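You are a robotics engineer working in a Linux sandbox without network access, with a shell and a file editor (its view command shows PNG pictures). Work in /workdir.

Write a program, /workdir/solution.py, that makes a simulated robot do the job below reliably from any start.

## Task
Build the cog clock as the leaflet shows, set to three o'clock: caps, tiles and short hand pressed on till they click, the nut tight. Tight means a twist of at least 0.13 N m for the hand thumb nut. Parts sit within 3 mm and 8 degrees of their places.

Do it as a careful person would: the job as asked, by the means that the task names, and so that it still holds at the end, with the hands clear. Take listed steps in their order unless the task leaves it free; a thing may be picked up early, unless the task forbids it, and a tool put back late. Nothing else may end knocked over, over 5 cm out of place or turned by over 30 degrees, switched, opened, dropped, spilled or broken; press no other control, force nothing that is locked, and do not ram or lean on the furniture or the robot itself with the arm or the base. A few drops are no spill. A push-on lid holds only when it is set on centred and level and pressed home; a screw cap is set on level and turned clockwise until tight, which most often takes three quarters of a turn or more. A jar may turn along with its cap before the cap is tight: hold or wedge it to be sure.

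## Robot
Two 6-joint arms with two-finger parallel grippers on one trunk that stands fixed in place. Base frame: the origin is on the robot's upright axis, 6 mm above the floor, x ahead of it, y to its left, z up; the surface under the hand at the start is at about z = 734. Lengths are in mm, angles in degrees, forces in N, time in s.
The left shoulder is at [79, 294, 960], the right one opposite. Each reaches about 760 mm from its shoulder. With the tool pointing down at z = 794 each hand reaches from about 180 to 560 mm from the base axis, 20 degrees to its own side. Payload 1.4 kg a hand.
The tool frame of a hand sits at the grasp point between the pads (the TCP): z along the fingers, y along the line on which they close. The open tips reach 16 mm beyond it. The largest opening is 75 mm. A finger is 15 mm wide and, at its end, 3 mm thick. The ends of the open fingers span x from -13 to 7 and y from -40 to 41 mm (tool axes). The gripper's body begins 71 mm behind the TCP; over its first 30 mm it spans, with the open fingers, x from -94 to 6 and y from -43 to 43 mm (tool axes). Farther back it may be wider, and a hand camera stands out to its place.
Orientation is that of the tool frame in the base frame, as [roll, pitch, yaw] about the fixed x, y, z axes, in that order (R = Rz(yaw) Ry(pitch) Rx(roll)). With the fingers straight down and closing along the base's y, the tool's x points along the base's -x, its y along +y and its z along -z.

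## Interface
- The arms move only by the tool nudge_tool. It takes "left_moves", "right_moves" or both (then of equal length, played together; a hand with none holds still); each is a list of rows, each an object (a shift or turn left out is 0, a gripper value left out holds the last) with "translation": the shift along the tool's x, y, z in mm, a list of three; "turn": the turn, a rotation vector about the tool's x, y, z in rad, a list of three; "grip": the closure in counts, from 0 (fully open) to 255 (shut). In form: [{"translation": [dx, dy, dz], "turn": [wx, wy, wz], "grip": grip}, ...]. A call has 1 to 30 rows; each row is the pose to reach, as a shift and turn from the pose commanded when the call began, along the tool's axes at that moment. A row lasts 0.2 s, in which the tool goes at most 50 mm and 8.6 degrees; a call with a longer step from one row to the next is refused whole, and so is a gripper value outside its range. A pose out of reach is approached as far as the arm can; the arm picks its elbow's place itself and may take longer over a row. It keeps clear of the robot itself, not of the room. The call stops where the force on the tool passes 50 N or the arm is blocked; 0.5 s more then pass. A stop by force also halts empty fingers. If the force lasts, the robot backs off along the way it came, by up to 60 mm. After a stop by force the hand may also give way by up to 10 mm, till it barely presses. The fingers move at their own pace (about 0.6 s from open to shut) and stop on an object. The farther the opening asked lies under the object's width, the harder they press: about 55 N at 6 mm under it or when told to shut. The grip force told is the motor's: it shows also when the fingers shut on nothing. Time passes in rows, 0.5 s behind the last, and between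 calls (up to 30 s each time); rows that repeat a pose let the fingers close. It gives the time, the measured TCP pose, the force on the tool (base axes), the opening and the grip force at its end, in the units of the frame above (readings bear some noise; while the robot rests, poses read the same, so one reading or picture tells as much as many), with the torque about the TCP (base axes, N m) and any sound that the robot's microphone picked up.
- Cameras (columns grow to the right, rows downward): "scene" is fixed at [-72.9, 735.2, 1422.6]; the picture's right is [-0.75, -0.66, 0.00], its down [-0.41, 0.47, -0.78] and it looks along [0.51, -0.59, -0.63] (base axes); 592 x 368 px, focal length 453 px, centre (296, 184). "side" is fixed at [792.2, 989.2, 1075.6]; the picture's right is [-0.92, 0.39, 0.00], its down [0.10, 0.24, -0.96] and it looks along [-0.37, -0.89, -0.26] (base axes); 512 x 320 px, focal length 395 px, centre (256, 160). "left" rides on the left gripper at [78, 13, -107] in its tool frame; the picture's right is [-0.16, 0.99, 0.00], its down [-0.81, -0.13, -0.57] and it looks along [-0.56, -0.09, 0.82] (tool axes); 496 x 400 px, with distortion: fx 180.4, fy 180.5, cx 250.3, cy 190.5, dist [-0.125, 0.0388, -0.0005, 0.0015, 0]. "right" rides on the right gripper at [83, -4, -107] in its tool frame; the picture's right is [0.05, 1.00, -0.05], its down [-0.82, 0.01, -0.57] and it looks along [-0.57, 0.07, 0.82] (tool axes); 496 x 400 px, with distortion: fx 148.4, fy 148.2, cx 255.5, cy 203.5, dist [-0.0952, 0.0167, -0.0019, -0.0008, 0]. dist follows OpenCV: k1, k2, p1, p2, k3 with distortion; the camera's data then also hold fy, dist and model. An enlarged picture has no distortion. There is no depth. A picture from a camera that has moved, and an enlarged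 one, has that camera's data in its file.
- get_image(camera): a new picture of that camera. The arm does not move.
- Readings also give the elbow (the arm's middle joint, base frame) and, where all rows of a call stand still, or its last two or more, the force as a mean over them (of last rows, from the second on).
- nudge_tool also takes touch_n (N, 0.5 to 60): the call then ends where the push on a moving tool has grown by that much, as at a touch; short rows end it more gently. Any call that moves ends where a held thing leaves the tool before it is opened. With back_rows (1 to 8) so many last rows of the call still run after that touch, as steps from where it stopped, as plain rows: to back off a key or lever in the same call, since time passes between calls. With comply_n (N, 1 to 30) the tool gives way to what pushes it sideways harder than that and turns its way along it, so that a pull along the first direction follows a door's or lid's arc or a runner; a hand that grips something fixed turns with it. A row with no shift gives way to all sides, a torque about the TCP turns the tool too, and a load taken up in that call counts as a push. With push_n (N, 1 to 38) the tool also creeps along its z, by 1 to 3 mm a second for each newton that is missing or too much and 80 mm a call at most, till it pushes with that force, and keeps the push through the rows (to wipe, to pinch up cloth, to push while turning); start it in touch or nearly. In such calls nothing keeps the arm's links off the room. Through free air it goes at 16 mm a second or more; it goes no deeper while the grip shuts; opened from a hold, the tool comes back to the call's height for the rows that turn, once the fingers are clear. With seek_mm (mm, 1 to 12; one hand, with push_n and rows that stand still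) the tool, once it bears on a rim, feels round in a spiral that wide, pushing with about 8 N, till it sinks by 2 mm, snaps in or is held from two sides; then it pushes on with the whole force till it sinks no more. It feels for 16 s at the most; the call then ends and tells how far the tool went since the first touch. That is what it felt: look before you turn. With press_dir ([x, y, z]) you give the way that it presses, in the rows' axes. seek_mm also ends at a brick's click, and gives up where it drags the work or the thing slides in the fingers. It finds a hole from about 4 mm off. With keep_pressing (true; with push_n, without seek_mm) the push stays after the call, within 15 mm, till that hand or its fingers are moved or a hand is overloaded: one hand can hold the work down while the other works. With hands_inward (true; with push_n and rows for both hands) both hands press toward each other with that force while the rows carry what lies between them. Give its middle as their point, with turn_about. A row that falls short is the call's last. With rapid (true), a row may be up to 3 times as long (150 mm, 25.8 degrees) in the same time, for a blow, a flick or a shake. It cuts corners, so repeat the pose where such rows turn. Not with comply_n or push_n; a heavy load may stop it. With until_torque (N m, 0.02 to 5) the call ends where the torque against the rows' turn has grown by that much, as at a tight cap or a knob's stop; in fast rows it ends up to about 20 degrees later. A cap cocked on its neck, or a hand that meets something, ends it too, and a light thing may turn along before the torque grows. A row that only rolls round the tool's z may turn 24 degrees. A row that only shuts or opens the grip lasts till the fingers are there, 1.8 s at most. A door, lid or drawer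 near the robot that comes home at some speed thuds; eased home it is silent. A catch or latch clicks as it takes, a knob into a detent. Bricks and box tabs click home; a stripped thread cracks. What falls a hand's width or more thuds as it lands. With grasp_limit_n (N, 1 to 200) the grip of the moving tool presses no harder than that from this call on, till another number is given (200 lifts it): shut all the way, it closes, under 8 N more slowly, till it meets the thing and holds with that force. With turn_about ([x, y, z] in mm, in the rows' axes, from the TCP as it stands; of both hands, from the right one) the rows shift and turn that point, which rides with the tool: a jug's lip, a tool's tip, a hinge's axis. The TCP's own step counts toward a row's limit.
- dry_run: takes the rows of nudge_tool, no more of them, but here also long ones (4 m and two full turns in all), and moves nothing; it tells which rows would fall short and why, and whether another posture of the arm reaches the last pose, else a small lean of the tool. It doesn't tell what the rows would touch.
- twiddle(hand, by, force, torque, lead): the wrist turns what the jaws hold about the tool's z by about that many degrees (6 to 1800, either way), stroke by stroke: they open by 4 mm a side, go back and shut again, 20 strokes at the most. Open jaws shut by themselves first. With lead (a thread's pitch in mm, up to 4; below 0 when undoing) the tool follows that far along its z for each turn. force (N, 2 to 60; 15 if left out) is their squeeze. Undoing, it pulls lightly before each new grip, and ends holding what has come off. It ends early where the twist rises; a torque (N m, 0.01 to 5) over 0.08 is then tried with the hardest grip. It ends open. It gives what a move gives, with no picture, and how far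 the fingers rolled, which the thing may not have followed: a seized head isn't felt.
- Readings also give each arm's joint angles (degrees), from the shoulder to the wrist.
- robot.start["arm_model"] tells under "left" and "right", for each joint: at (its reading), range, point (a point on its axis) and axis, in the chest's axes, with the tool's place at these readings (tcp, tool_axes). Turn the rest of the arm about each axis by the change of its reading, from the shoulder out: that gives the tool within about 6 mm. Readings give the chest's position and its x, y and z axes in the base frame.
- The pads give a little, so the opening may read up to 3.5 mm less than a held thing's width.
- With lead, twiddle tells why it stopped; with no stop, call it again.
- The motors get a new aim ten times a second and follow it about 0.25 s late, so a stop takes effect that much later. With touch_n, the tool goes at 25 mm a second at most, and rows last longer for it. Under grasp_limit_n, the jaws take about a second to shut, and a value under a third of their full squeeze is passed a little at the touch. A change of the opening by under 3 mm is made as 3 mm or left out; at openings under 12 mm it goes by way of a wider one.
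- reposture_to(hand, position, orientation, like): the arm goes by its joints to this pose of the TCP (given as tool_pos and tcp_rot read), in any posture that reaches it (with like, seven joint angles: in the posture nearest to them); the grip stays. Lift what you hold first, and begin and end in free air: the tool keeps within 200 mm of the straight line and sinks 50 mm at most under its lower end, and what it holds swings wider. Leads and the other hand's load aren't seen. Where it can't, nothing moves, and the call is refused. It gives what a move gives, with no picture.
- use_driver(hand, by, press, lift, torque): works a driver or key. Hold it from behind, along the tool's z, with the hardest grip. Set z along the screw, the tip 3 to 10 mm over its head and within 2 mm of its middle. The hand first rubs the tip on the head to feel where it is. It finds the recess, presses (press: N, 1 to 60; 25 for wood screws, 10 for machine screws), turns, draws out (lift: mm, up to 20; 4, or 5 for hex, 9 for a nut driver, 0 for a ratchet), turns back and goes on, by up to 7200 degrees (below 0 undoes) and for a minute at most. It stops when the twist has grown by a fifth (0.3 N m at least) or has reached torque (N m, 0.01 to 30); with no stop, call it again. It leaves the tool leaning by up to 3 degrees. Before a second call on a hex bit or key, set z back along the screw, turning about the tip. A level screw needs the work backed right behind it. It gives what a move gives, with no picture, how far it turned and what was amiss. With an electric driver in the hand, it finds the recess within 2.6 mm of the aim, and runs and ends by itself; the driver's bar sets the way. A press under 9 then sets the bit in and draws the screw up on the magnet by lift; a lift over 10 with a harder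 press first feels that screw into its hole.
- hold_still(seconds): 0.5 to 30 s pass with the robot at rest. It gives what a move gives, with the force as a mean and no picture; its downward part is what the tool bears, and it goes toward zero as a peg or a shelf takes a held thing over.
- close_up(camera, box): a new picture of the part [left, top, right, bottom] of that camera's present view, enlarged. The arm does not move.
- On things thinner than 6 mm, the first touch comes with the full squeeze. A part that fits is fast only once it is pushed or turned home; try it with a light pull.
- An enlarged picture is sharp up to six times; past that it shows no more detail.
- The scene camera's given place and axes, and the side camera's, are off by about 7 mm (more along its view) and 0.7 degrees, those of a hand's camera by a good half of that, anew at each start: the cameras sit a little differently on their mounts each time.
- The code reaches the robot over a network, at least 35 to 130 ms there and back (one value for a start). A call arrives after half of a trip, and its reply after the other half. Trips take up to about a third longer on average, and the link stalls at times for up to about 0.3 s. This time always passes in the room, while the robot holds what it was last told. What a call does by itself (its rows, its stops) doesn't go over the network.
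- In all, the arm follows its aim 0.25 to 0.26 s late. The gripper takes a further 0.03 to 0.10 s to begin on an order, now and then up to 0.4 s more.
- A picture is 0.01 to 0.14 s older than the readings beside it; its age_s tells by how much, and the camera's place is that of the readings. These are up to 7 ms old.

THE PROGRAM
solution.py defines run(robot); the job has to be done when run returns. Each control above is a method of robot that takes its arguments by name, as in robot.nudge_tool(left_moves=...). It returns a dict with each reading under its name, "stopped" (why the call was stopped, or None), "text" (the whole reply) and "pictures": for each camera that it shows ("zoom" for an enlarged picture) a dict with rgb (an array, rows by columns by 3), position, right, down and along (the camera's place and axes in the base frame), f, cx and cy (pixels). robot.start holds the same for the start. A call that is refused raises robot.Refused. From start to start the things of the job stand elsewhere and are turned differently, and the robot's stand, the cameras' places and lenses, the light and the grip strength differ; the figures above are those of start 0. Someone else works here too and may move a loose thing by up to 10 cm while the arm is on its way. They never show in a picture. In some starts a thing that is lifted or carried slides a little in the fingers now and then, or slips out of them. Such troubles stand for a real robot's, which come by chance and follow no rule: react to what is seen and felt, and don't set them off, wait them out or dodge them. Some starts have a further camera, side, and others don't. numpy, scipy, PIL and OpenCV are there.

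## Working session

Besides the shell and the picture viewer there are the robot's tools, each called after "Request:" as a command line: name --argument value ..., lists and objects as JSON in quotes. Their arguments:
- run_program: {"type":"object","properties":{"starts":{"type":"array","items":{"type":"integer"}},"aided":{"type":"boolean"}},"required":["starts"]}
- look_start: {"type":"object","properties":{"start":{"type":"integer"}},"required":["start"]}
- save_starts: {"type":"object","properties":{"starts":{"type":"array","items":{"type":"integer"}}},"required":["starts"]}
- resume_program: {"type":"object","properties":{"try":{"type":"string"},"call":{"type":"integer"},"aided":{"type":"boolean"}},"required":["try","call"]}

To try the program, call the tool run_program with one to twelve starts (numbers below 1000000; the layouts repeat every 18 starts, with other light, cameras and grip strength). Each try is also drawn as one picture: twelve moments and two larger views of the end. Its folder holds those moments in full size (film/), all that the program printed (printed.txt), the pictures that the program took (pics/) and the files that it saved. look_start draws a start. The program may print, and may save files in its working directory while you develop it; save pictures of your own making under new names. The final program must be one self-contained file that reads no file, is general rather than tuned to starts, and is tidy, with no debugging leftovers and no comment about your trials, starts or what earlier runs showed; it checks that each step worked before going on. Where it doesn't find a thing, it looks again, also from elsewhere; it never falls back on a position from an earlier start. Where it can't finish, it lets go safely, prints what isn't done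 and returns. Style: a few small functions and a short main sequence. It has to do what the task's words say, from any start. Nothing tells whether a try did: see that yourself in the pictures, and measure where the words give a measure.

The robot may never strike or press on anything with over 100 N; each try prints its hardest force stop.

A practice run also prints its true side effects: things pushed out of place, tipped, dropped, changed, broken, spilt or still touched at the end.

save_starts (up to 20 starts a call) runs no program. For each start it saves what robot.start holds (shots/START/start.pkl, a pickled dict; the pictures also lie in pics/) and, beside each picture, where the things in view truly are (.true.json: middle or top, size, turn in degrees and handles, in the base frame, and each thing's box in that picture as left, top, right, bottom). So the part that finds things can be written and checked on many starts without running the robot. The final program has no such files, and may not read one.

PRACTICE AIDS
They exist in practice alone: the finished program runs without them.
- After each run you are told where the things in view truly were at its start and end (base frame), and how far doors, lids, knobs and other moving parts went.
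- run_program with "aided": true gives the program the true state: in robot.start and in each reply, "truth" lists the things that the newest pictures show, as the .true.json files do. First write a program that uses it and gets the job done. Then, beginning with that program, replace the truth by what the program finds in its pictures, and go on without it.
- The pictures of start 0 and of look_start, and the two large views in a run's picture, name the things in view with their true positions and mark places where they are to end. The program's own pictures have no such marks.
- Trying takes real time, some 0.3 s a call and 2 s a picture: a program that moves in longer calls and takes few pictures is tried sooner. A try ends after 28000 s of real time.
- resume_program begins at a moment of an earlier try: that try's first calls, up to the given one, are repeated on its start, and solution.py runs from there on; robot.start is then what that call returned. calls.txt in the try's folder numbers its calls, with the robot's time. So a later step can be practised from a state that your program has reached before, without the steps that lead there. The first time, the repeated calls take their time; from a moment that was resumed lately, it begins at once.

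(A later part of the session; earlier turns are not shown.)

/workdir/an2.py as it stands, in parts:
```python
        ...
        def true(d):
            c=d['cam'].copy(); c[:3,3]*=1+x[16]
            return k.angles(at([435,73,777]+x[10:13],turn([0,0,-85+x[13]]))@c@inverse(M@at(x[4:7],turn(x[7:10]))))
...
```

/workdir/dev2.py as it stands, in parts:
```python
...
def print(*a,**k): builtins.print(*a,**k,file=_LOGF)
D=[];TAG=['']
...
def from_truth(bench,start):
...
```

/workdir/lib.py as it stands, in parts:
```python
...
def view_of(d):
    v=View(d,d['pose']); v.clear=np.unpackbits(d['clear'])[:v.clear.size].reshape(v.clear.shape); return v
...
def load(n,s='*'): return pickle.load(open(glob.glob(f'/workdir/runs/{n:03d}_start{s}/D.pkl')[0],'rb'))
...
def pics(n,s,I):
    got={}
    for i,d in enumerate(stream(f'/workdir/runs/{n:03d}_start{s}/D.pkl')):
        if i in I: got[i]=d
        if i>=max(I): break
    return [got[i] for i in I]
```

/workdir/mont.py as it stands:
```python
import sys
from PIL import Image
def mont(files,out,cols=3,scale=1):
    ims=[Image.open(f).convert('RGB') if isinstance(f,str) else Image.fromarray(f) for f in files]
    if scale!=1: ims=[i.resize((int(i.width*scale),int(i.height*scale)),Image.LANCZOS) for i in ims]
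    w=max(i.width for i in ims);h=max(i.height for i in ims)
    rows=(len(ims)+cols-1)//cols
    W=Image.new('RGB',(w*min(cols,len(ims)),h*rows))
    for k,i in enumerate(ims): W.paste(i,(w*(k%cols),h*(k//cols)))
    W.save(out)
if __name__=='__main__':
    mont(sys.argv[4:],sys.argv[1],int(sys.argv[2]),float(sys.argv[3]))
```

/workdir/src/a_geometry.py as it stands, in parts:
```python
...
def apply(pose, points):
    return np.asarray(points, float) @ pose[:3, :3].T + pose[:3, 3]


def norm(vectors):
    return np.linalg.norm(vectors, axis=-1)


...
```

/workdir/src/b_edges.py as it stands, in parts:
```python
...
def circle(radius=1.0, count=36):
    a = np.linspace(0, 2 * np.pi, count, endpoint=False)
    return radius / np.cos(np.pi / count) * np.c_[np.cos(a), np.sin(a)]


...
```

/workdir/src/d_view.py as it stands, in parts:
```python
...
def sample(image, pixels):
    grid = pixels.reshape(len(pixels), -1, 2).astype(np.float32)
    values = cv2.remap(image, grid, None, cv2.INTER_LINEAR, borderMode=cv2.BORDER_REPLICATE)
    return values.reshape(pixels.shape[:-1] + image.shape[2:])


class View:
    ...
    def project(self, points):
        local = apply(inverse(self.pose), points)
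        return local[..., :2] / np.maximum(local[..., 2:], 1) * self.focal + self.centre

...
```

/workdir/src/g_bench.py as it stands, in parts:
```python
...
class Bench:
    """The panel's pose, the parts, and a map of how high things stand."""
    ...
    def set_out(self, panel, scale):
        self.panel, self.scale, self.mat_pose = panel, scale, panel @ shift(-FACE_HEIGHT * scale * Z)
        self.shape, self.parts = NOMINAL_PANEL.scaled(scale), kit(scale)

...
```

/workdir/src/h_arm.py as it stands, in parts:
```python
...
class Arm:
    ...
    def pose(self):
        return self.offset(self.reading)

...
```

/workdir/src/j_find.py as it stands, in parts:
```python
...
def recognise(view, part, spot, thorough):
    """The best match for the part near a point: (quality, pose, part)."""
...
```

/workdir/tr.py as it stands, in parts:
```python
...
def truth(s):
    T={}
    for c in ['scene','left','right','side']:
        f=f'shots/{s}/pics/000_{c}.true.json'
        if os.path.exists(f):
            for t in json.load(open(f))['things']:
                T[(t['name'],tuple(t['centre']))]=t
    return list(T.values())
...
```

```bash
cd /workdir && cat lib.py sh.py an14.py an15.py; ls runs | tail -20
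```

```text
import glob
for _f in sorted(glob.glob('/workdir/src/*.py')): exec(compile(open(_f).read(),_f,'exec'))
import pickle
from mont import mont
from tr import truth,short
np.set_printoptions(suppress=True,linewidth=170,precision=2)
def draw(v,items,k=1,text=''):
    im=cv2.resize(v.image.astype(np.uint8),None,fx=k,fy=k,interpolation=cv2.INTER_CUBIC)
    m=cv2.resize(v.clear,None,fx=k,fy=k,interpolation=cv2.INTER_NEAREST); im[(m>0)&(cv2.erode(m,np.ones((3,3)))==0)]=(255,0,255)
    for sh,T in items:
        for u in (v.edges(sh,T)[1]+.5)*k: im[int(u[1]):int(u[1])+1+(k>1),int(u[0]):int(u[0])+1+(k>1)]=(0,255,0)
    cv2.putText(im,text,(4,16),0,.5,(255,255,0),1,cv2.LINE_AA)
    return im
def view_of(d):
    v=View(d,d['pose']); v.clear=np.unpackbits(d['clear'])[:v.clear.size].reshape(v.clear.shape); return v
def pv(T): return np.r_[T[:3,3],turn_of(T)]
def load(n,s='*'): return pickle.load(open(glob.glob(f'/workdir/runs/{n:03d}_start{s}/D.pkl')[0],'rb'))
def refit(obs,par,keys,reaches=(8,6,6,4,4,3,3,3,2,2,2)):
    """obs: list of [view, maker(par)->Shape, pose]; fits par[keys] and all poses"""
    for reach in reaches:
        m=len(keys); n=m+6*len(obs); H=np.diag([1.]*m+[.05]*(n-m)); b=np.zeros(n); st=[]
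        for g,(v,mk,P) in enumerate(obs):
            sh=mk(par); off,w,sl=v.offsets(sh,P,reach); pts=v.edges(sh,P)[0]
            idx=norm(apply(P,sh.edges[:,:3])[None]-pts[:,None]).argmin(1); J=np.zeros((len(pts),n))
            for j,k in enumerate(keys):
                e2=mk({**par,k:par[k]+1e-5}).edges
                if len(e2)==len(sh.edges): J[:,j]=((e2-sh.edges)[idx,:3]@P[:3,:3].T*sl[:,3:]).sum(1)/1e-5
            J[:,m+6*g:][:,:6]=sl; H+=J.T@(J*w[:,None]); b+=J.T@(w*off); st.append(np.median(abs(off)))
        x=np.linalg.solve(H,b)
        for j,k in enumerate(keys): par[k]+=x[j]
        for g,o in enumerate(obs): y=x[m+6*g:]; o[2]=at(o[2][:3,3]+y[3:6],turn(y[:3])@o[2])
    print({k:round(float(v),2) for k,v in par.items()},np.array(st)); return par
def stream(path):
    with open(path,'rb') as f:
        while f.peek(1):
            try: yield pickle.load(f)
            except Exception: return
def pics(n,s,I):
    got={}
    for i,d in enumerate(stream(f'/workdir/runs/{n:03d}_start{s}/D.pkl')):
        if i in I: got[i]=d
        if i>=max(I): break
    return [got[i] for i in I]
from lib import *
import sys
I=[int(a) for a in sys.argv[3:]]
mont([draw(view_of(d),[],text=f"{i} {d['tag']} t{d['t']:.0f}") for i,d in zip(I,pics(int(sys.argv[1]),sys.argv[2],I))],'v/a.png',4,.7 if len(I)>2 else 1)
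from lib import *
import sys
run,st,k=map(int,sys.argv[1:4]); I=[int(a) for a in sys.argv[4:]]; ims=[]
for i,d in zip(I,pics(run,st,I)):
    v=view_of(d); p=kit(d['scale'])[k]
    if d['tag']=='sight_held': q,P=match(v,p.shape,[d['tool']@d['hold']],6,(3,2))
    else: q,P,_=max([recognise(v,p,d['centre'],t) for t in (0,1)],key=lambda h:h[0])
    v.image=255*(v.image/255)**.7; im=draw(v,[(p.shape,P)],2,''); im=cv2.resize(im,None,fx=.35,fy=.35,interpolation=cv2.INTER_AREA)
    for u in v.edges(p.shape,P)[1]*.7: im[int(u[1]+.35),int(u[0]+.35)]=(0,255,0)
    cv2.putText(im,'%d %.2f tilt %.0f'%(i,q,tilt(P)),(4,16),0,.5,(255,255,0),1,cv2.LINE_AA); ims.append(im)
mont(ims,'v/a.png',4,1)
from lib import *
import re,sys,time
exec('def from_truth'+open('/workdir/dev2.py').read().split('def from_truth')[1])
run=int(sys.argv[1])
for st in map(int,sys.argv[2:]):
    L=open(f'runs/{run:03d}_start{st}/log.txt').read().split('surveyed')[0]; I=[int(i) for i in re.findall(r'p(\d+) +(?:id|no) ',L)]; D=pics(run,st,I)
    b=Bench(); b.set_out(D[0]['panel'],D[0]['scale']); from_truth(b,st); T=[];F=[]; t=time.time()
    for i,d in zip(I,D):
        v=view_of(d); c=d['centre']; tr=min([x for x in b.parts if x.pose is not None],key=lambda x:norm(x.pose[:2,3]-c[:2]))
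        if norm(tr.pose[:2,3]-c[:2])<28: T.append('%s(%d):%d/%d'%(tr.name.replace('tile ','').split()[0],i,*[100*recognise(v,tr,c,k)[0] for k in (0,1)]))
        else: F.append([i]+[int(100*recognise(v,b.parts[k],c,1)[0]) for k in (6,10,13)])
    F=np.array(F); print(st,'%.0fs'%(time.time()-t),*T); print('  false',[F[np.argsort(-F[:,k])[:4]][:,[0,k]].tolist() for k in (1,2,3)])
011_start5
011_start8
012_start4
013_start0
013_start2
013_start22
013_start23
013_start3
013_start4
013_start6
013_start8
014_start0
014_start1
015_start22
016_start22
017_start22
018_start1
018_start5
018_start8
018_start9
```

```bash
cd /workdir && cat runs/018_start1/log.txt | cut -c1-170 | head -190
```

```text
  76 c47 p23 calibrated [493.7 165.8 773.6  -0.   -0.  -84.2] 0.926 [-0.8  0.  -0.2  0.3 -1.3  3.9] [-0.6  0.5 -0.3 -0.  -1.3 -1.6]
  82 c50 p25   id tile XII [ 405. -195.] z-4.4 tilt 5 ( tile XII 0.71 tile IX 0.51 )
  82 c51 p26   no [ 416. -232.  753.] ( red cog 0.14 short hand 0.13 )
  82 c52 p27   no [ 370. -222.  753.] ( tile VI 0.17 tile III 0.16 )
  82 c53 p28   no [ 458. -228.  753.] ( short hand 0.17 tile XII 0.14 )
  82 c54 p29   id tile III [ 369. -111.] z-8.4 tilt 13 ( tile III 0.68 tile VI 0.39 )
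  82 c55 p30   id tile IX [ 489. -158.] z-4.1 tilt 1 ( tile IX 0.66 tile XII 0.41 )
  82 c56 p31   no [ 495. -227.  753.] ( long hand 0.16 tile IX 0.16 )
  82 c57 p32   id cap at 12 [476. -92.] z-8.8 tilt 4 ( cap at 12 0.56 nut 0.36 )
  82 c58 p33   no [ 301. -188.  753.] ( cap at 8 0.19 nut 0.16 )
  82 c59 p34   no [ 298. -161.  753.] ( short hand 0.20 long hand 0.18 )
  82 c60 p35   no [336. -67. 753.] ( long hand 0.21 tile XII 0.18 )
  82 c61 p36   no [ 564. -219.  753.] ( long hand 0.13 tile VI 0.11 )
  94 c64 p38   no [ 660. -206.  753.] ( cap at 8 0.18 tile IX 0.17 )
  94 c65 p39   no [ 699. -116.  753.] ( tile XII 0.23 long hand 0.22 )
  94 c66 p40   no [ 594. -201.  753.] ( cap at 8 0.36 nut 0.32 )
  94 c67 p41   no [556. -99. 753.] ( nut 0.09 tile III 0.04 )
  94 c68 p42   no [ 756. -146.  753.] ( tile IX 0.16 long hand 0.15 )
  94 c69 p43   no [651. -26. 753.] ( long hand 0.17 tile III 0.15 )
 107 c73 p45   no [659.  -7. 753.] ( long hand 0.19 tile IX 0.14 )
 107 c74 p46   id long hand [616.  42.] z-0.7 tilt 1 ( long hand 0.56 short hand 0.34 )
 107 c75 p47   id tile VI [533.  -6.] z-0.7 tilt 1 ( tile VI 0.66 tile III 0.47 )
 107 c76 p48   no [564. -85. 753.] ( nut 0.09 tile VI 0.03 )
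 107 c77 p49   no [ 711. -101.  753.] ( long hand 0.20 tile VI 0.18 )
 107 c78 p50   id cap at 8 [480.   4.] z-7.3 tilt 0 ( cap at 8 0.58 nut 0.35 )
 107 c79 p51   no [ 524. -111.  753.] ( copper cog 0.07 blue cog 0.07 )
 121 c83 p53   id short hand [338. -14.] z-14.5 tilt 0 ( short hand 0.66 cap at 4 0.41 )
 121 c84 p54   no [292. -52. 753.] ( tile IX 0.18 tile XII 0.15 )
 121 c85 p55   id nut [348. 116.] z+1.6 tilt 3 ( nut 0.58 cap at 4 0.36 )
 131 c89 p57   no [269. 129. 753.] ( short hand 0.18 tile III 0.15 )
 131 c90 p58   no [267. 170. 753.] ( long hand 0.15 nut 0.15 )
 131 c91 p59   no [283.   6. 753.] ( tile IX 0.24 tile XII 0.22 )
 140 c96 p62   id blue cog [484. 378.] z-3.2 tilt 1 ( blue cog 0.57 copper cog 0.43 )
 140 c97 p63   id teal cog [702. 429.] z-11.9 tilt 0 ( teal cog 0.57 gold cog 0.45 )
 140 c98 p64   id copper cog [555. 479.] z-1.0 tilt 0 ( copper cog 0.53 nut 0.40 )
 145 c101 p66   id silver cog [358. 376.] z-3.3 tilt 1 ( silver cog 0.57 cap at 4 0.41 )
 145 c102 p67   no [256. 283. 753.] ( cap at 4 0.14 long hand 0.12 )
 145 c103 p68   id red cog [415. 473.] z-1.3 tilt 0 ( red cog 0.51 nut 0.43 )
 150 c106 p70   id gold cog [316. 503.] z-4.9 tilt 2 ( gold cog 0.56 cap at 4 0.43 )
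 150 c107 p71   no [373. 539. 753.] ( tile VI 0.18 tile IX 0.18 )
 150 c108 p72   no [412. 541. 753.] ( tile IX 0.15 tile VI 0.14 )
 150 c109 p73   no [234. 491. 753.] ( tile XII 0.17 tile IX 0.17 )
 150 c110 p74   no [444. 545. 753.] ( long hand 0.18 tile IX 0.17 )
 150 c111 p75   no [227. 549. 753.] ( tile IX 0.15 tile VI 0.13 )
 158 c114 p77   no [594. 552. 753.] ( short hand 0.17 tile III 0.14 )
 158 c115 p78   no [565. 561. 753.] ( short hand 0.14 tile IX 0.12 )
 158 c116 p79   no [507. 553. 753.] ( tile VI 0.13 tile IX 0.12 )
 158 c117 p80   no [472. 550. 753.] ( long hand 0.14 tile VI 0.11 )
 158 c117 p80 surveyed [-377. -161.  379.  148.] missing ['cap at 4']
 158 c117 p80 PART teal cog
 158 c117 p80  plan left lean 45/45 j4 53 STAGED cost 4.7
 165 c119 p81   id teal cog [706. 455.] z-10.1 tilt 15 ( teal cog 0.47 gold cog 0.36 )
 165 c119 p81  plan left lean 60/45 j4 42 STAGED cost 20.5
 169 c121 p82   id teal cog [702. 431.] z-11.7 tilt 1 ( teal cog 0.54 gold cog 0.44 )
 169 c121 p82  plan left lean 45/46 j4 53 STAGED cost 4.7
 173 c123 p83   no [702. 431. 742.] ( teal cog 0.28 cap at 4 0.26 )
 173 c123 p83  search teal cog [702.  430.6 741.9]
 177 c126 p85   id teal cog [703. 430.] z-9.7 tilt 1 ( teal cog 0.56 gold cog 0.44 )
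 177 c126 p85  plan left lean 45/46 j4 53 STAGED cost 4.7
 181 c128 p86   id teal cog [701. 432.] z-26.1 tilt 36 ( teal cog 0.46 gold cog 0.37 )
 181 c128 p86 Trying again: the teal cog is hard to make out.
 181 c128 p86 Trying again: the teal cog is out of reach.
 181 c128 p86  search teal cog [704.3 433.  741. ]
 185 c131 p88   id teal cog [703. 432.] z-10.4 tilt 1 ( teal cog 0.56 gold cog 0.44 )
 185 c131 p88  plan left lean 40/41 j4 37 direct cost 5.2
 190 c133 p89   id teal cog [701. 432.] z-11.1 tilt 1 ( teal cog 0.47 teal cog 0.47 )
 195 c137 p89   creep [-2.1 -0.8  0.8] 3 [2.8 0.7 0.7] F [10.   1.2  0.6]
 198 c140 p90   held 0.39 0.32 open 14.9 [-0.9  1.6 -0.4 68.6 13.3 55.5]
 198 c140 p90   seatcost inf j4 14
 206 c144 p90  set down teal cog [530.6 391.8 756.7]
 206 c144 p90  plan left lean 10/10 j4 67 direct cost 0.1
 209 c146 p91   id teal cog [529. 388.] z-2.2 tilt 5 ( teal cog 0.54 nut 0.47 )
 212 c148 p91   creep [-0.5  0.6  2. ] 1 [-0.3  0.2 -0.5] F [-9.2 -1.6  2. ]
 215 c151 p92   held 0.51 open 15.4 [ 0.1 -0.  -0.   0.3 -0.2  0.3]
 215 c151 p92   seatcost 0.1 j4 92
 219 c154 p94   seat 0.45 0.47 [ 2.4  0.  20.3  0.2 -0.2  0.8] F [ 0.3 -0.1  1.8]
 223 c157 p96   seat 0.47 0.45 [0.5 0.  3.6 0.  0.2 0.2] F [0.3 0.5 1.4]
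 226 c160 p98   seat 0.45 0.44 [ 0.6 -0.6 -0.1  0.   0.1  0.3] F [-1.5  0.6  1.7]
 229 c164 p100   confirm 0.51 [-0.5  0.1 -0.3] tilt 0 
 229 c164 p100 PART silver cog
 229 c164 p100  plan left lean 10/9 j4 124 direct cost 0.1
 233 c166 p101   id silver cog [359. 376.] z-2.6 tilt 0 ( silver cog 0.50 silver cog 0.50 )
 238 c169 p101   creep [-1.5  1.   1. ] 2 [-0.3 -0.7 -0.6] F [-3.  -0.1  0.7]
 240 c172 p102   held 0.43 open 15.4 [ 0.4 -0.   0.2  0.3  0.2  0.1]
 240 c172 p102   seatcost 0.1 j4 58
 245 c175 p104   seat 0.52 0.46 [-1.  -0.2 21.3 -0.4  0.   0.5] F [0.7 0.1 1.8]
 249 c178 p106   seat 0.52 0.45 [-0.1 -0.4  3.3  0.   0.2  0.1] F [-6.7  3.8 -0.4]
 252 c181 p108   seat 0.52 0.45 [-0.7  0.1  1.1 -0.   0.1  0. ] F [-8.8  3.5  0.2]
 255 c185 p110   confirm 0.52 [-0.2  0.5 -0.3] tilt 0 
 255 c185 p110 PART copper cog
 255 c185 p110  plan left lean 15/15 j4 53 direct cost 0.3
 260 c187 p111   id copper cog [554. 480.] z-2.1 tilt 0 ( copper cog 0.51 nut 0.46 )
 265 c191 p111   creep [-2.5  1.1  2.3] 3 [ 0.9  0.5 -0.3] F [7.1 2.  4.3]
 268 c194 p112   held 0.39 0.39 open 15.4 [-1.3  0.1  0.1  0.2  0.2  0.7]
 268 c194 p112   seatcost 0.2 j4 83
 272 c197 p114   seat 0.50 0.45 [ 3.3 -1.  16.4 -0.8 -0.4 -0.7] F [ 4.1 -0.6 -0.3]
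 276 c200 p116   seat 0.52 0.44 [ 0.3 -0.5  4.4  0.2  0.3 -0. ] F [-5.9  1.4  1.1]
 279 c203 p118   seat 0.50 0.44 [-0.7  0.7  1.  -0.1  0.2  0.2] F [-5.8  0.8  0. ]
 282 c207 p120   confirm 0.55 [-0.   0.2 -0.2] tilt 0 
 282 c207 p120 PART blue cog
 282 c207 p120  plan left lean 10/10 j4 88 direct cost 0.1
 286 c209 p121   id blue cog [485. 377.] z-2.3 tilt 0 ( blue cog 0.53 nut 0.44 )
 289 c211 p121   creep [-0.4  1.5  2.1] 1 [-0.5 -0.3 -0.1] F [-0.2  0.8  2.3]
 291 c214 p122   held 0.52 open 14.9 [ 0.2 -0.  -0.2  0.5  0.   0.5]
 291 c214 p122   seatcost 0.1 j4 77
 295 c217 p124   seat 0.43 0.45 [ 0.9  1.4 27.5 -0.   0.1 -0.6] F [0.1 1.2 3. ]
 299 c219 p125   held 0.26 0.47 open 14.6 [-0.2  0.  -0.1  0.5 -0.2  3.7]
 299 c220 p126   seat 0.47 0.44 [ 0.6 -0.  11.1 -0.2 -0.1 -3.9] F [-1.2  0.8  0.2]
 303 c223 p128   seat 0.42 0.46 [ 0.3  0.4  5.8  0.1 -0.2 -0.3] F [-4.1  2.1  0.6]
 307 c226 p130   seat 0.45 0.45 [ 0.2  0.2  1.1  0.1 -0.2 -0.4] F [-5.3  2.5  0.7]
 309 c230 p132   confirm 0.48 [-0.5 -0.7 -0.2] tilt 0 
 309 c230 p132 PART red cog
 309 c230 p132  plan left lean 10/10 j4 99 direct cost 0.1
 315 c232 p133   id red cog [415. 475.] z-1.8 tilt 0 ( red cog 0.50 red cog 0.50 )
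 320 c236 p133   creep [-1.1 -1.2  1.6] 3 [-0.5 -0.7 -1.3] F [2.9 2.4 1.8]
 322 c239 p134   held 0.48 open 14.9 [ 0.1 -0.   0.6 -0.   0.4 -0.7]
 322 c239 p134   seatcost 0.1 j4 90
 326 c242 p136   seat 0.40 0.46 [ 0.4 -0.4 27.5  0.2 -0.2  0.9] F [-0.8  0.7  2.3]
 330 c244 p137   held 0.40 0.40 open 14.6 [ 0.  -0.   0.1 -0.4 -0.4 -2.7]
 330 c245 p138   seat 0.40 0.45 [-0.5  0.  11.  -0.1 -0.2  2.7] F [-2.5  0.1  1.8]
 334 c248 p140   seat 0.36 0.44 [-0.2  0.6  6.   0.2  0.1  0.6] F [-5.2  1.5  0.3]
 337 c251 p142   seat 0.37 0.44 [-0.1  0.2  1.7  0.1  0.1  0.3] F [-4.1  1.   1. ]
 340 c255 p144   confirm 0.43 [-0.4 -0.3 -0.2] tilt 0 
 340 c255 p144 PART gold cog
 340 c255 p144  plan left lean 10/8 j4 117 direct cost 0.1
 345 c257 p145   id gold cog [318. 503.] z-2.6 tilt 0 ( gold cog 0.50 nut 0.46 )
 348 c259 p145   creep [-0.8  0.2  1.3] 1 [-0.3  0.1  0.2] F [-0.2 -0.4  2. ]
 350 c262 p146   held 0.47 open 14.9 [ 0.2 -0.   0.5  0.3 -0.1  0.4]
 350 c262 p146   seatcost 0.1 j4 54
 355 c265 p148   seat 0.46 0.52 [ 1.7  0.7 27.6 -0.3  0.3  0.3] F [-0.3  0.8  2.5]
 359 c267 p149   held 0.50 open 14.6 [-0.3  0.   0.1  0.5 -0.3  3.3]
 359 c268 p150   seat 0.50 0.48 [-0.3 -0.6 10.5 -0.1  0.1 -3.2] F [-4.2  1.2  0.5]
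 363 c271 p152   seat 0.45 0.48 [-0.  -0.6  4.   0.   0.  -0.7] F [ 0.6 -0.5  0.9]
 366 c274 p154   seat 0.42 0.48 [-0.4 -0.1  0.7 -0.1  0.1 -0.3] F [-5.6  1.1  1.3]
 369 c278 p156   confirm 0.51 [-0.3  0.1 -0.1] tilt 0 
 369 c278 p156 PART cap at 4
 369 c278 p156  search cap at 4 None
 377 c282 p158   id cap at 4 [ 411. -224.] z-8.3 tilt 97 ( cap at 4 0.38 short hand 0.13 )
 377 c282 p158  plan right lean 105/8 j4 110 STAGED cost 1.7
 383 c284 p159   no [ 410. -219.  747.] ( cap at 4 0.33 tile IX 0.32 )
 383 c284 p159  search cap at 4 [ 410.  -218.7  747.2]
 388 c287 p161   id cap at 4 [ 410. -217.] z-2.8 tilt 90 ( cap at 4 0.49 short hand 0.15 )
 388 c287 p161  plan right lean 105/15 j4 110 STAGED cost 1.0
 394 c289 p162   id cap at 4 [ 409. -216.] z-16.7 tilt 125 ( cap at 4 0.50 tile IX 0.17 )
 394 c289 p162  plan right lean 125/4 j4 104 STAGED cost 14.7
 397 c291 p163   id tile VI [ 406. -202.] z-23.0 tilt 5 ( tile XII 0.70 tile VI 0.36 )
 397 c291 p163  search cap at 4 [ 407.6 -212.3  739.1]
 402 c294 p165   id cap at 4 [ 413. -213.] z-3.3 tilt 90 ( cap at 4 0.48 short hand 0.16 )
 402 c294 p165  plan right lean 105/15 j4 108 STAGED cost 2.0
 408 c296 p166   no [ 414. -218.  752.] ( cap at 4 0.30 tile III 0.23 )
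 408 c296 p166 Trying again: the cap at 4 is hard to make out.
 408 c296 p166  search cap at 4 [ 413.8 -218.2  751.9]
 413 c299 p168   id cap at 4 [ 415. -213.] z-2.3 tilt 90 ( cap at 4 0.50 short hand 0.15 )
 413 c299 p168  plan right lean 105/15 j4 108 STAGED cost 1.5
 419 c301 p169   id cap at 4 [ 410. -215.] z-14.3 tilt 125 ( cap at 4 0.44 cap at 4 0.24 )
 419 c301 p169  plan right lean 125/2 j4 106 STAGED cost 8.7
 422 c303 p170   no [ 409. -211.  741.] ( tile XII 0.70 tile IX 0.44 )
 422 c303 p170  search cap at 4 [ 408.7 -210.7  741.5]
 427 c306 p172   id cap at 4 [ 419. -212.] z-3.4 tilt 90 ( cap at 4 0.48 short hand 0.17 )
 427 c306 p172  plan right lean 105/15 j4 107 STAGED cost 2.0
 433 c308 p173   id cap at 4 [ 408. -217.] z-15.7 tilt 125 ( cap at 4 0.40 tile IX 0.28 )
 433 c308 p173  plan right lean 135/14 j4 124 STAGED cost 18.6
 442 c311 p174   no [ 406. -213.  740.] ( tile III 0.45 tile VI 0.42 )
 442 c311 p174 Trying again: the cap at 4 is hard to make out.
 442 c311 p174  search cap at 4 [ 406.2 -213.2  740.1]
 447 c314 p176   id cap at 4 [ 413. -215.] z-3.2 tilt 91 ( cap at 4 0.48 short hand 0.16 )
 447 c314 p176  plan right lean 105/14 j4 109 STAGED cost 0.9
 453 c316 p177   id cap at 4 [ 409. -215.] z-14.0 tilt 125 ( cap at 4 0.44 cap at 4 0.24 )
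 453 c316 p177  plan right lean 125/2 j4 107 STAGED cost 7.8
 456 c318 p178   no [ 407. -211.  742.] ( tile XII 0.70 tile IX 0.44 )
 456 c318 p178  search cap at 4 [ 407.  -211.   741.8]
 461 c321 p180   id cap at 4 [ 416. -213.] z-5.0 tilt 90 ( cap at 4 0.49 short hand 0.16 )
 461 c321 p180  plan right lean 105/15 j4 107 STAGED cost 2.0
 468 c323 p181   id cap at 4 [ 408. -218.] z-16.9 tilt 126 ( cap at 4 0.42 tile III 0.23 )
 468 c323 p181  plan right lean 125/2 j4 107 STAGED cost 13.8
 471 c324 p181 ine 1447, in run
    arm = build_in(arms, part)
  File "solution.py", line 1481, in g
    def g(*a,**k): return after(f,*a,**k)
                          ~~~~~^^^^^^^^^^
  File "solution.py", line 1513, in _
    def _(f,arms,p): snap(p.name); print('PART',p.name); return f(arms,p)
                                                                ~^^^^^^^^
  File "solution.py", line 1362, in build_in
    arm, grip, direct = approach(arms, part, 4 + 2 * attempt)
                        ~~~~~~~~^^^^^^^^^^^^^^^^^^^^^^^^^^^^^
  File "solution.py", line 1220, in approach
    identify(arm.look(part.last_seen, part.radius + 25), arm.bench, part.last_seen, True, credit=1)
             ~~~~~~~~^^^^^^^^^^^^^^^^^^^^^^^^^^^^^^^^^^
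  File "solution.py", line 1481, in g
```

```bash
cd /workdir && for s in 5 8 9; do echo == $s; sed -n '/PART cap at 4/,$p' runs/018_start$s/log.txt | grep -v '^  *File\|^    \|~~~' | cut -c1-150 | head -32; done; cat tr.py; sed -n '/def from_truth/,$p' dev2.py
```

```text
== 5
 338 c242 p136 PART cap at 4
 338 c242 p136  plan left lean 10/10 j4 59 direct cost 6.5
 344 c244 p137   id cap at 4 [ 256. -164.] z+0.3 tilt 1 ( cap at 4 0.48 cap at 4 0.48 )
 344 c244 p137  plan right lean 10/10 j4 142 direct cost 0.2
 356 c247 p138   id cap at 4 [ 256. -150.] z-7.0 tilt 1 ( cap at 4 0.55 nut 0.39 )
 356 c247 p138  plan left lean 10/9 j4 59 direct cost 3.5
 367 c250 p139   id cap at 4 [ 258. -163.] z-0.9 tilt 1 ( cap at 4 0.48 cap at 4 0.48 )
 367 c250 p139  plan right lean 10/11 j4 141 direct cost 0.2
 378 c253 p140   id cap at 4 [ 256. -151.] z-7.1 tilt 1 ( cap at 4 0.55 nut 0.38 )
 378 c253 p140 Trying again: the cap at 4 is hard to make out.
 378 c253 p140  plan left lean 10/9 j4 59 direct cost 3.6
 389 c256 p141   id cap at 4 [ 259. -162.] z-3.0 tilt 178 ( cap at 4 0.49 cap at 4 0.47 )
 389 c256 p141  plan right lean 130/48 j4 165 STAGED cost 6.1
 401 c259 p142   id cap at 4 [ 255. -155.] z-3.9 tilt 1 ( cap at 4 0.41 cap at 4 0.41 )
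 401 c259 p142  plan right lean 10/9 j4 139 direct cost 0.6
 405 c261 p143   id cap at 4 [ 256. -151.] z-6.9 tilt 1 ( cap at 4 0.54 nut 0.46 )
 409 c264 p143   creep [-1.3 -0.1  1. ] 2 [-0.6 -0.7  0.5] F [-3.4 -1.9 17.1]
 412 c267 p144   held 0.39 0.39 open 13.6 [ 0.   0.2  0.3  1.2  2.2 -0.3]
 412 c267 p144   seatcost 0.1 j4 93
 415 c270 p146   seat 0.35 0.45 [-3.3 -1.  14.6 -0.8  1.3  0.5] F [-0.3  1.   2.1]
 419 c272 p147   held 0.38 0.24 open 13.6 [  5.   -0.6   3.6   0.7 -16.3   0. ]
 419 c273 p148   seat 0.24 0.44 [-1.5 -4.  -2.1 13.6 -9.2 -0.2] F [-0.1  0.6  4.1]
 423 c275 p149   held 0.22 0.46 open 13.6 [-5.1  0.6 -3.6 -0.2 16.   0.1]
 423 c276 p150   panel 0.48 [-4.5  3.5  3.1]
 423 c276 p150   seat 0.46 0.48 [ -2.1  -0.2   3.2 -13.5   8.4  -3.1] F [6.7 5.1 5.4]
 430 c281 p150                        ~^^^^^^^^
TimeoutError

 430 c281 p150 END real 604 s, in calls 537, cpu 62 panel moved [-6.   3.2  3. ]
== 8
 310 c257 p152 PART cap at 4
 310 c257 p152  search cap at 4 None
 319 c261 p154   id cap at 4 [ 415. -308.] z-25.7 tilt 83 ( cap at 4 0.40 tile VI 0.19 )
 319 c261 p154  plan right lean 105/22 j4 113 STAGED cost 48.2
 325 c263 p155   no [ 415. -314.  728.] ( long hand 0.27 cap at 4 0.26 )
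 325 c263 p155  search cap at 4 [ 415.  -313.5  728.5]
 330 c266 p157   id tile VI [ 418. -307.] z-39.3 tilt 88 ( tile VI 0.51 cap at 4 0.49 )
 330 c267 p158   id cap at 4 [ 405. -308.] z-11.1 tilt 88 ( cap at 4 0.49 tile IX 0.26 )
 330 c267 p158  plan right lean 105/17 j4 116 STAGED cost 5.3
 338 c269 p159   no [ 405. -313.  743.] ( cap at 4 0.30 tile IX 0.20 )
 338 c269 p159  search cap at 4 [ 405.2 -313.5  742.6]
 343 c272 p161   id cap at 4 [ 402. -308.] z-17.5 tilt 89 ( cap at 4 0.45 tile III 0.27 )
 343 c272 p161  plan right lean 105/16 j4 117 STAGED cost 17.7
 348 c274 p162   no [ 402. -314.  736.] ( cap at 4 0.33 short hand 0.22 )
 348 c274 p162  search cap at 4 [ 402.4 -313.5  736.2]
 353 c277 p164   id cap at 4 [ 403. -308.] z-13.6 tilt 88 ( cap at 4 0.51 tile IX 0.26 )
 353 c277 p164  plan right lean 105/17 j4 116 STAGED cost 9.2
 359 c279 p165   id cap at 4 [ 394. -302.] z-21.7 tilt 90 ( cap at 4 0.36 tile VI 0.21 )
 359 c279 p165 Trying again: the cap at 4 is hard to make out.
 359 c279 p165  plan right lean 105/15 j4 87 STAGED cost 32.8
 364 c281 p166   no [ 389. -302.  732.] ( long hand 0.34 cap at 4 0.32 )
 364 c281 p166  search cap at 4 [ 388.9 -302.1  731.9]
 368 c284 p168   id cap at 4 [ 395. -299.] z-23.2 tilt 98 ( cap at 4 0.49 tile IX 0.24 )
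 368 c284 p168  plan right lean 105/7 j4 98 STAGED cost 32.9
 373 c286 p169   no [ 390. -300.  731.] ( cap at 4 0.35 long hand 0.23 )
 373 c286 p169  search cap at 4 [ 390.2 -299.6  730.8]
 377 c289 p171   id cap at 4 [ 407. -305.] z-11.9 tilt 87 ( cap at 4 0.49 tile IX 0.26 )
 377 c289 p171  plan right lean 105/18 j4 116 STAGED cost 6.4
 382 c291 p172   no [ 408. -310.  742.] ( cap at 4 0.22 tile III 0.21 )
 382 c291 p172  search cap at 4 [ 407.5 -310.5  742. ]
 387 c294 p174   id cap at 4 [ 407. -308.] z-18.3 tilt 89 ( cap at 4 0.49 tile III 0.27 )
 387 c294 p174  plan right lean 105/16 j4 115 STAGED cost 20.1
== 9
 398 c322 p187 PART cap at 4
 398 c322 p187  plan left lean 10/9 j4 114 direct cost 6.7
 404 c324 p188   id cap at 4 [292.  47.] z-4.3 tilt 1 ( cap at 4 0.47 cap at 4 0.47 )
 408 c328 p188   creep [-0.8  2.2  0.7] 3 [-0.7  1.8  0.3] F [-4.   4.6  9.5]
 410 c331 p189   held 0.11 0.24 open 14.0 [  2.    0.3   2.2  -1.5 -23.7  -0.2]
 410 c331 p189   seatcost 1.7 j4 56
 417 c333 p190   held 0.24 0.43 open 14.0 [-4.4 -0.7 -1.3  1.8 23.1  0.1]
 417 c334 p191   seat 0.43 0.45 [ -3.6  -3.3  16.5  16.4 -15.3  -1.1] F [-3.   0.4  1.7]
 421 c336 p192   held 0.30 0.38 open 14.0 [ 5.7 -1.3  5.4  1.5 10.4 -0.5]
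 421 c337 p193   seat 0.38 0.42 [ 4.6  3.5 -2.7  8.3 -7.2  0. ] F [ 4.5 -1.8  8.2]
 425 c339 p194   held 0.22 0.21 open 14.0 [0. 0. 0. 0. 0. 0.]
 425 c339 p194 Trying again: the cap at 4 does not sit right in the fingers.
 430 c340 p194 ~^^^^^^^^
TimeoutError

 430 c340 p194 END real 603 s, in calls 512, cpu 85 panel moved [ 0. -1.  0.]
import pickle,numpy as np,json,os
def truth(s):
    T={}
    for c in ['scene','left','right','side']:
        f=f'shots/{s}/pics/000_{c}.true.json'
        if os.path.exists(f):
            for t in json.load(open(f))['things']:
                T[(t['name'],tuple(t['centre']))]=t
    return list(T.values())
def short(n):
    return n.replace('number ','').replace(' cog wheel','').replace(' clock hand','').replace(' tile','').replace('arbor ','').replace('hand thumb ','').replace('clock ','')
def from_truth(bench,start):
    import json,os
    T={}
    for c in ['scene','left','right','side']:
        f=f'/workdir/shots/{start}/pics/000_{c}.true.json'
        if os.path.exists(f):
            for t in json.load(open(f))['things']: T[(t['name'],tuple(t['centre']))]=t
    T=list(T.values())
    for p in bench.parts:
        key={'tile IX':'nine','tile VI':'six','tile III':'three','tile XII':'twelve'}.get(p.name,p.name.split()[0])
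        for t in T:
            if key in t['name'].split():
                T.remove(t); e=p.shape.edges
                p.pose=at((*t['centre'][:2],t['foot_top_z'][0]),turn(t['yaw']*Z))@shift(-(e[:,0].max()+e[:,0].min())/2,0,0); break
```

```bash
cd /workdir && python sh.py 18 1 40 81 83 89 90 161 162 163
```

```text
(no output)
```

View /workdir/v/a.png

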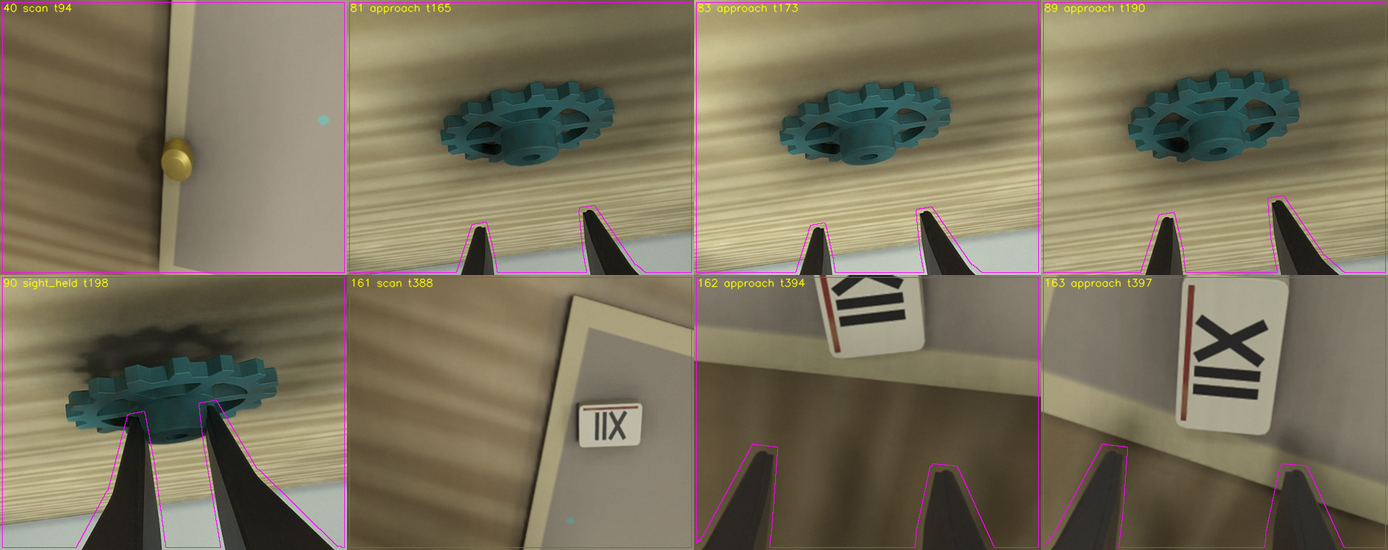

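```bash
cd /workdir && cat > an16.py <<'E'
from lib import *
import re,sys,time
exec('def from_truth'+open('/workdir/dev2.py').read().split('def from_truth')[1])
run=int(sys.argv[1]); ims=[]
for st in map(int,sys.argv[2:]):
    L=open(f'runs/{run:03d}_start{st}/log.txt').read().split('surveyed')[0]; I=[int(i) for i in re.findall(r'p(\d+) +(?:id|no) ',L)]; D=pics(run,st,I)
    b=Bench(); b.set_out(D[0]['panel'],D[0]['scale']); from_truth(b,st); T={}
    for i,d in zip(I,D):
        v=view_of(d); c=d['centre']; tr=min([x for x in b.parts if x.pose is not None],key=lambda x:norm(x.pose[:2,3]-c[:2]))
        if norm(tr.pose[:2,3]-c[:2])<28:
            q,P,_=recognise(v,tr,c,0)
            if q<.36: q,P,_=recognise(v,tr,c,1)
            if q<.36: continue
            u=v.project(apply(P,tr.middle)+np.vstack([circle(6.,12),circle(4.,12)])@v.pose[:3,:2].T); col=np.log(sample(v.smooth,u)+10)
            T[b.parts.index(tr)]='%s %.2f %.2f'%(tr.name.replace('tile ','').split()[0],*np.median(col[:,:2]-col[:,1:],0))
            if tr.kind in('cap','nut','hand'): m=u.mean(0).astype(int); ims.append(cv2.getRectSubPix(v.image.astype(np.uint8),(110,110),tuple(map(float,m))))
    print(st,' | '.join(T[k] for k in sorted(T)))
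mont(ims,'v/a.png',12,1)
E
python an16.py 18 1 5 8 9
```

```text
1 teal -0.58 0.00 | silver -0.08 -0.02 | copper 0.37 0.38 | blue -0.25 -0.39 | red 0.64 0.01 | gold 0.05 0.44 | cap 0.04 0.56 | cap 0.13 0.66 | cap 0.10 0.60 | IX 0.02 0.12 | VI -0.05 0.08 | III 0.01 0.09 | XII 0.01 0.09 | short 0.01 0.07 | long -0.06 0.05 | nut 0.11 0.36
5 teal -0.70 0.01 | copper 0.48 0.77 | blue -0.25 -0.53 | red 0.76 0.30 | gold 0.13 0.85 | cap 0.17 0.69 | cap 0.13 0.68 | cap 0.19 0.72 | IX -0.00 0.20 | VI -0.00 0.19 | III -0.00 0.19 | XII 0.01 0.21 | short -0.00 0.15 | long -0.01 0.13 | nut -0.00 0.42
8 teal -0.51 0.04 | silver 0.00 0.06 | copper 0.39 0.57 | blue -0.18 -0.43 | red 0.62 0.22 | gold 0.04 0.47 | cap 0.20 0.51 | cap 0.18 0.50 | cap 0.16 0.49 | IX 0.03 0.16 | III 0.00 0.12 | XII 0.03 0.16 | short 0.00 0.14 | long 0.02 0.17 | nut 0.04 0.48
9 teal -0.60 0.18 | silver -0.03 0.04 | copper 0.51 0.23 | blue -0.26 -0.28 | red 0.76 -0.16 | gold 0.19 0.49 | cap 0.14 0.59 | cap 0.12 0.58 | IX -0.01 0.12 | VI 0.04 0.19 | III -0.01 0.12 | XII -0.01 0.13 | short -0.02 0.11 | long -0.04 0.04 | nut 0.01 0.36
```

View /workdir/v/a.png

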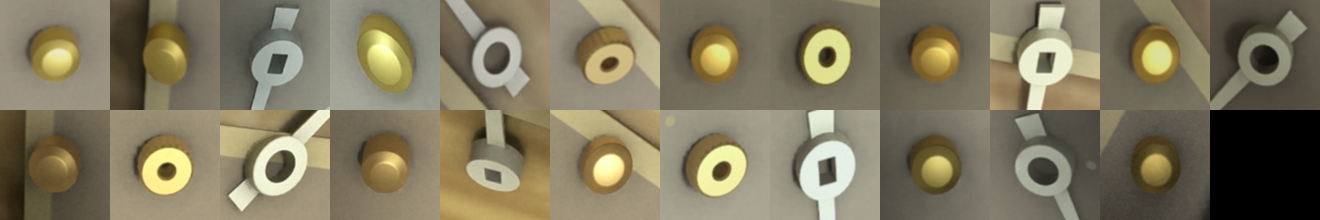

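```bash
cd /workdir && python - <<'E'
import json,cv2,numpy as np
out=[]
for s in list(range(37))+[41]:
    im=cv2.imread(f'shots/{s}/pics/000_scene.png')[...,::-1].astype(float); T=json.load(open(f'shots/{s}/pics/000_scene.true.json'))['things']
    def px(key):
        r=[]
        for t in T:
            if key in t['name']:
                b=[v for k,v in t.items() if 'box' in k][0]; p=im[max(int(b[1]),0):int(b[3])+1,max(int(b[0]),0):int(b[2])+1].reshape(-1,3)
                if len(p): r.append(p[np.argsort(-p.min(1))[:max(3,len(p)//8)]])
        p=np.log(np.vstack(r)+10); return np.median(p[:,0]-p[:,2]),np.exp(np.median(p))-10
    out.append('%d:%.2f/%.0f'%(s,*px('tile')))
print(*out)
from tr import *
for t in truth(5): print(t['name'],t['centre'],t.get('size'),t.get('foot_top_z'))
E
```

```text
Traceback (most recent call last):
  File "<stdin>", line 12, in <module>
  File "<stdin>", line 9, in px
IndexError: list index out of range
```

```bash
cd /workdir && python - <<'E'
import json,cv2,numpy as np
out=[]
t=json.load(open(f'shots/0/pics/000_scene.true.json'))['things'][3]; print(t)
key=[k for k,v in t.items() if isinstance(v,list) and len(v)==4][0]
for s in list(range(37))+[41]:
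    im=cv2.imread(f'shots/{s}/pics/000_scene.png')[...,::-1].astype(float); T=json.load(open(f'shots/{s}/pics/000_scene.true.json'))['things']
    r=[]
    for t in T:
        if 'tile' in t['name']:
            b=t[key]; p=im[max(int(b[1]),0):int(b[3])+1,max(int(b[0]),0):int(b[2])+1].reshape(-1,3)
            if len(p): r.append(p[np.argsort(-p.min(1))[:max(3,len(p)//8)]])
    p=np.log(np.vstack(r)+10)
    out.append('%d:%.2f/%.0f'%(s,np.median(p[:,0]-p[:,2]),np.exp(np.median(p))-10))
print(*out)
from tr import *
for t in truth(5):
    if 'cap' in t['name'] or 'nut' in t['name'] or 'board' in t['name'] or 'panel' in t['name']: print(t['name'],t['centre'],t.get('size'),t.get('foot_top_z'))
E
```

```text
{'name': 'gold cog wheel', 'centre': [353.0, 183.0, 751.0], 'size': [55.0, 55.0, 12.0], 'yaw': -18.0, 'tilt': 0, 'foot_top_z': [745.0, 757.0], 'box': [297, 209, 324, 228]}Traceback (most recent call last):
  File "<stdin>", line 10, in <module>
KeyError: 'box'
```

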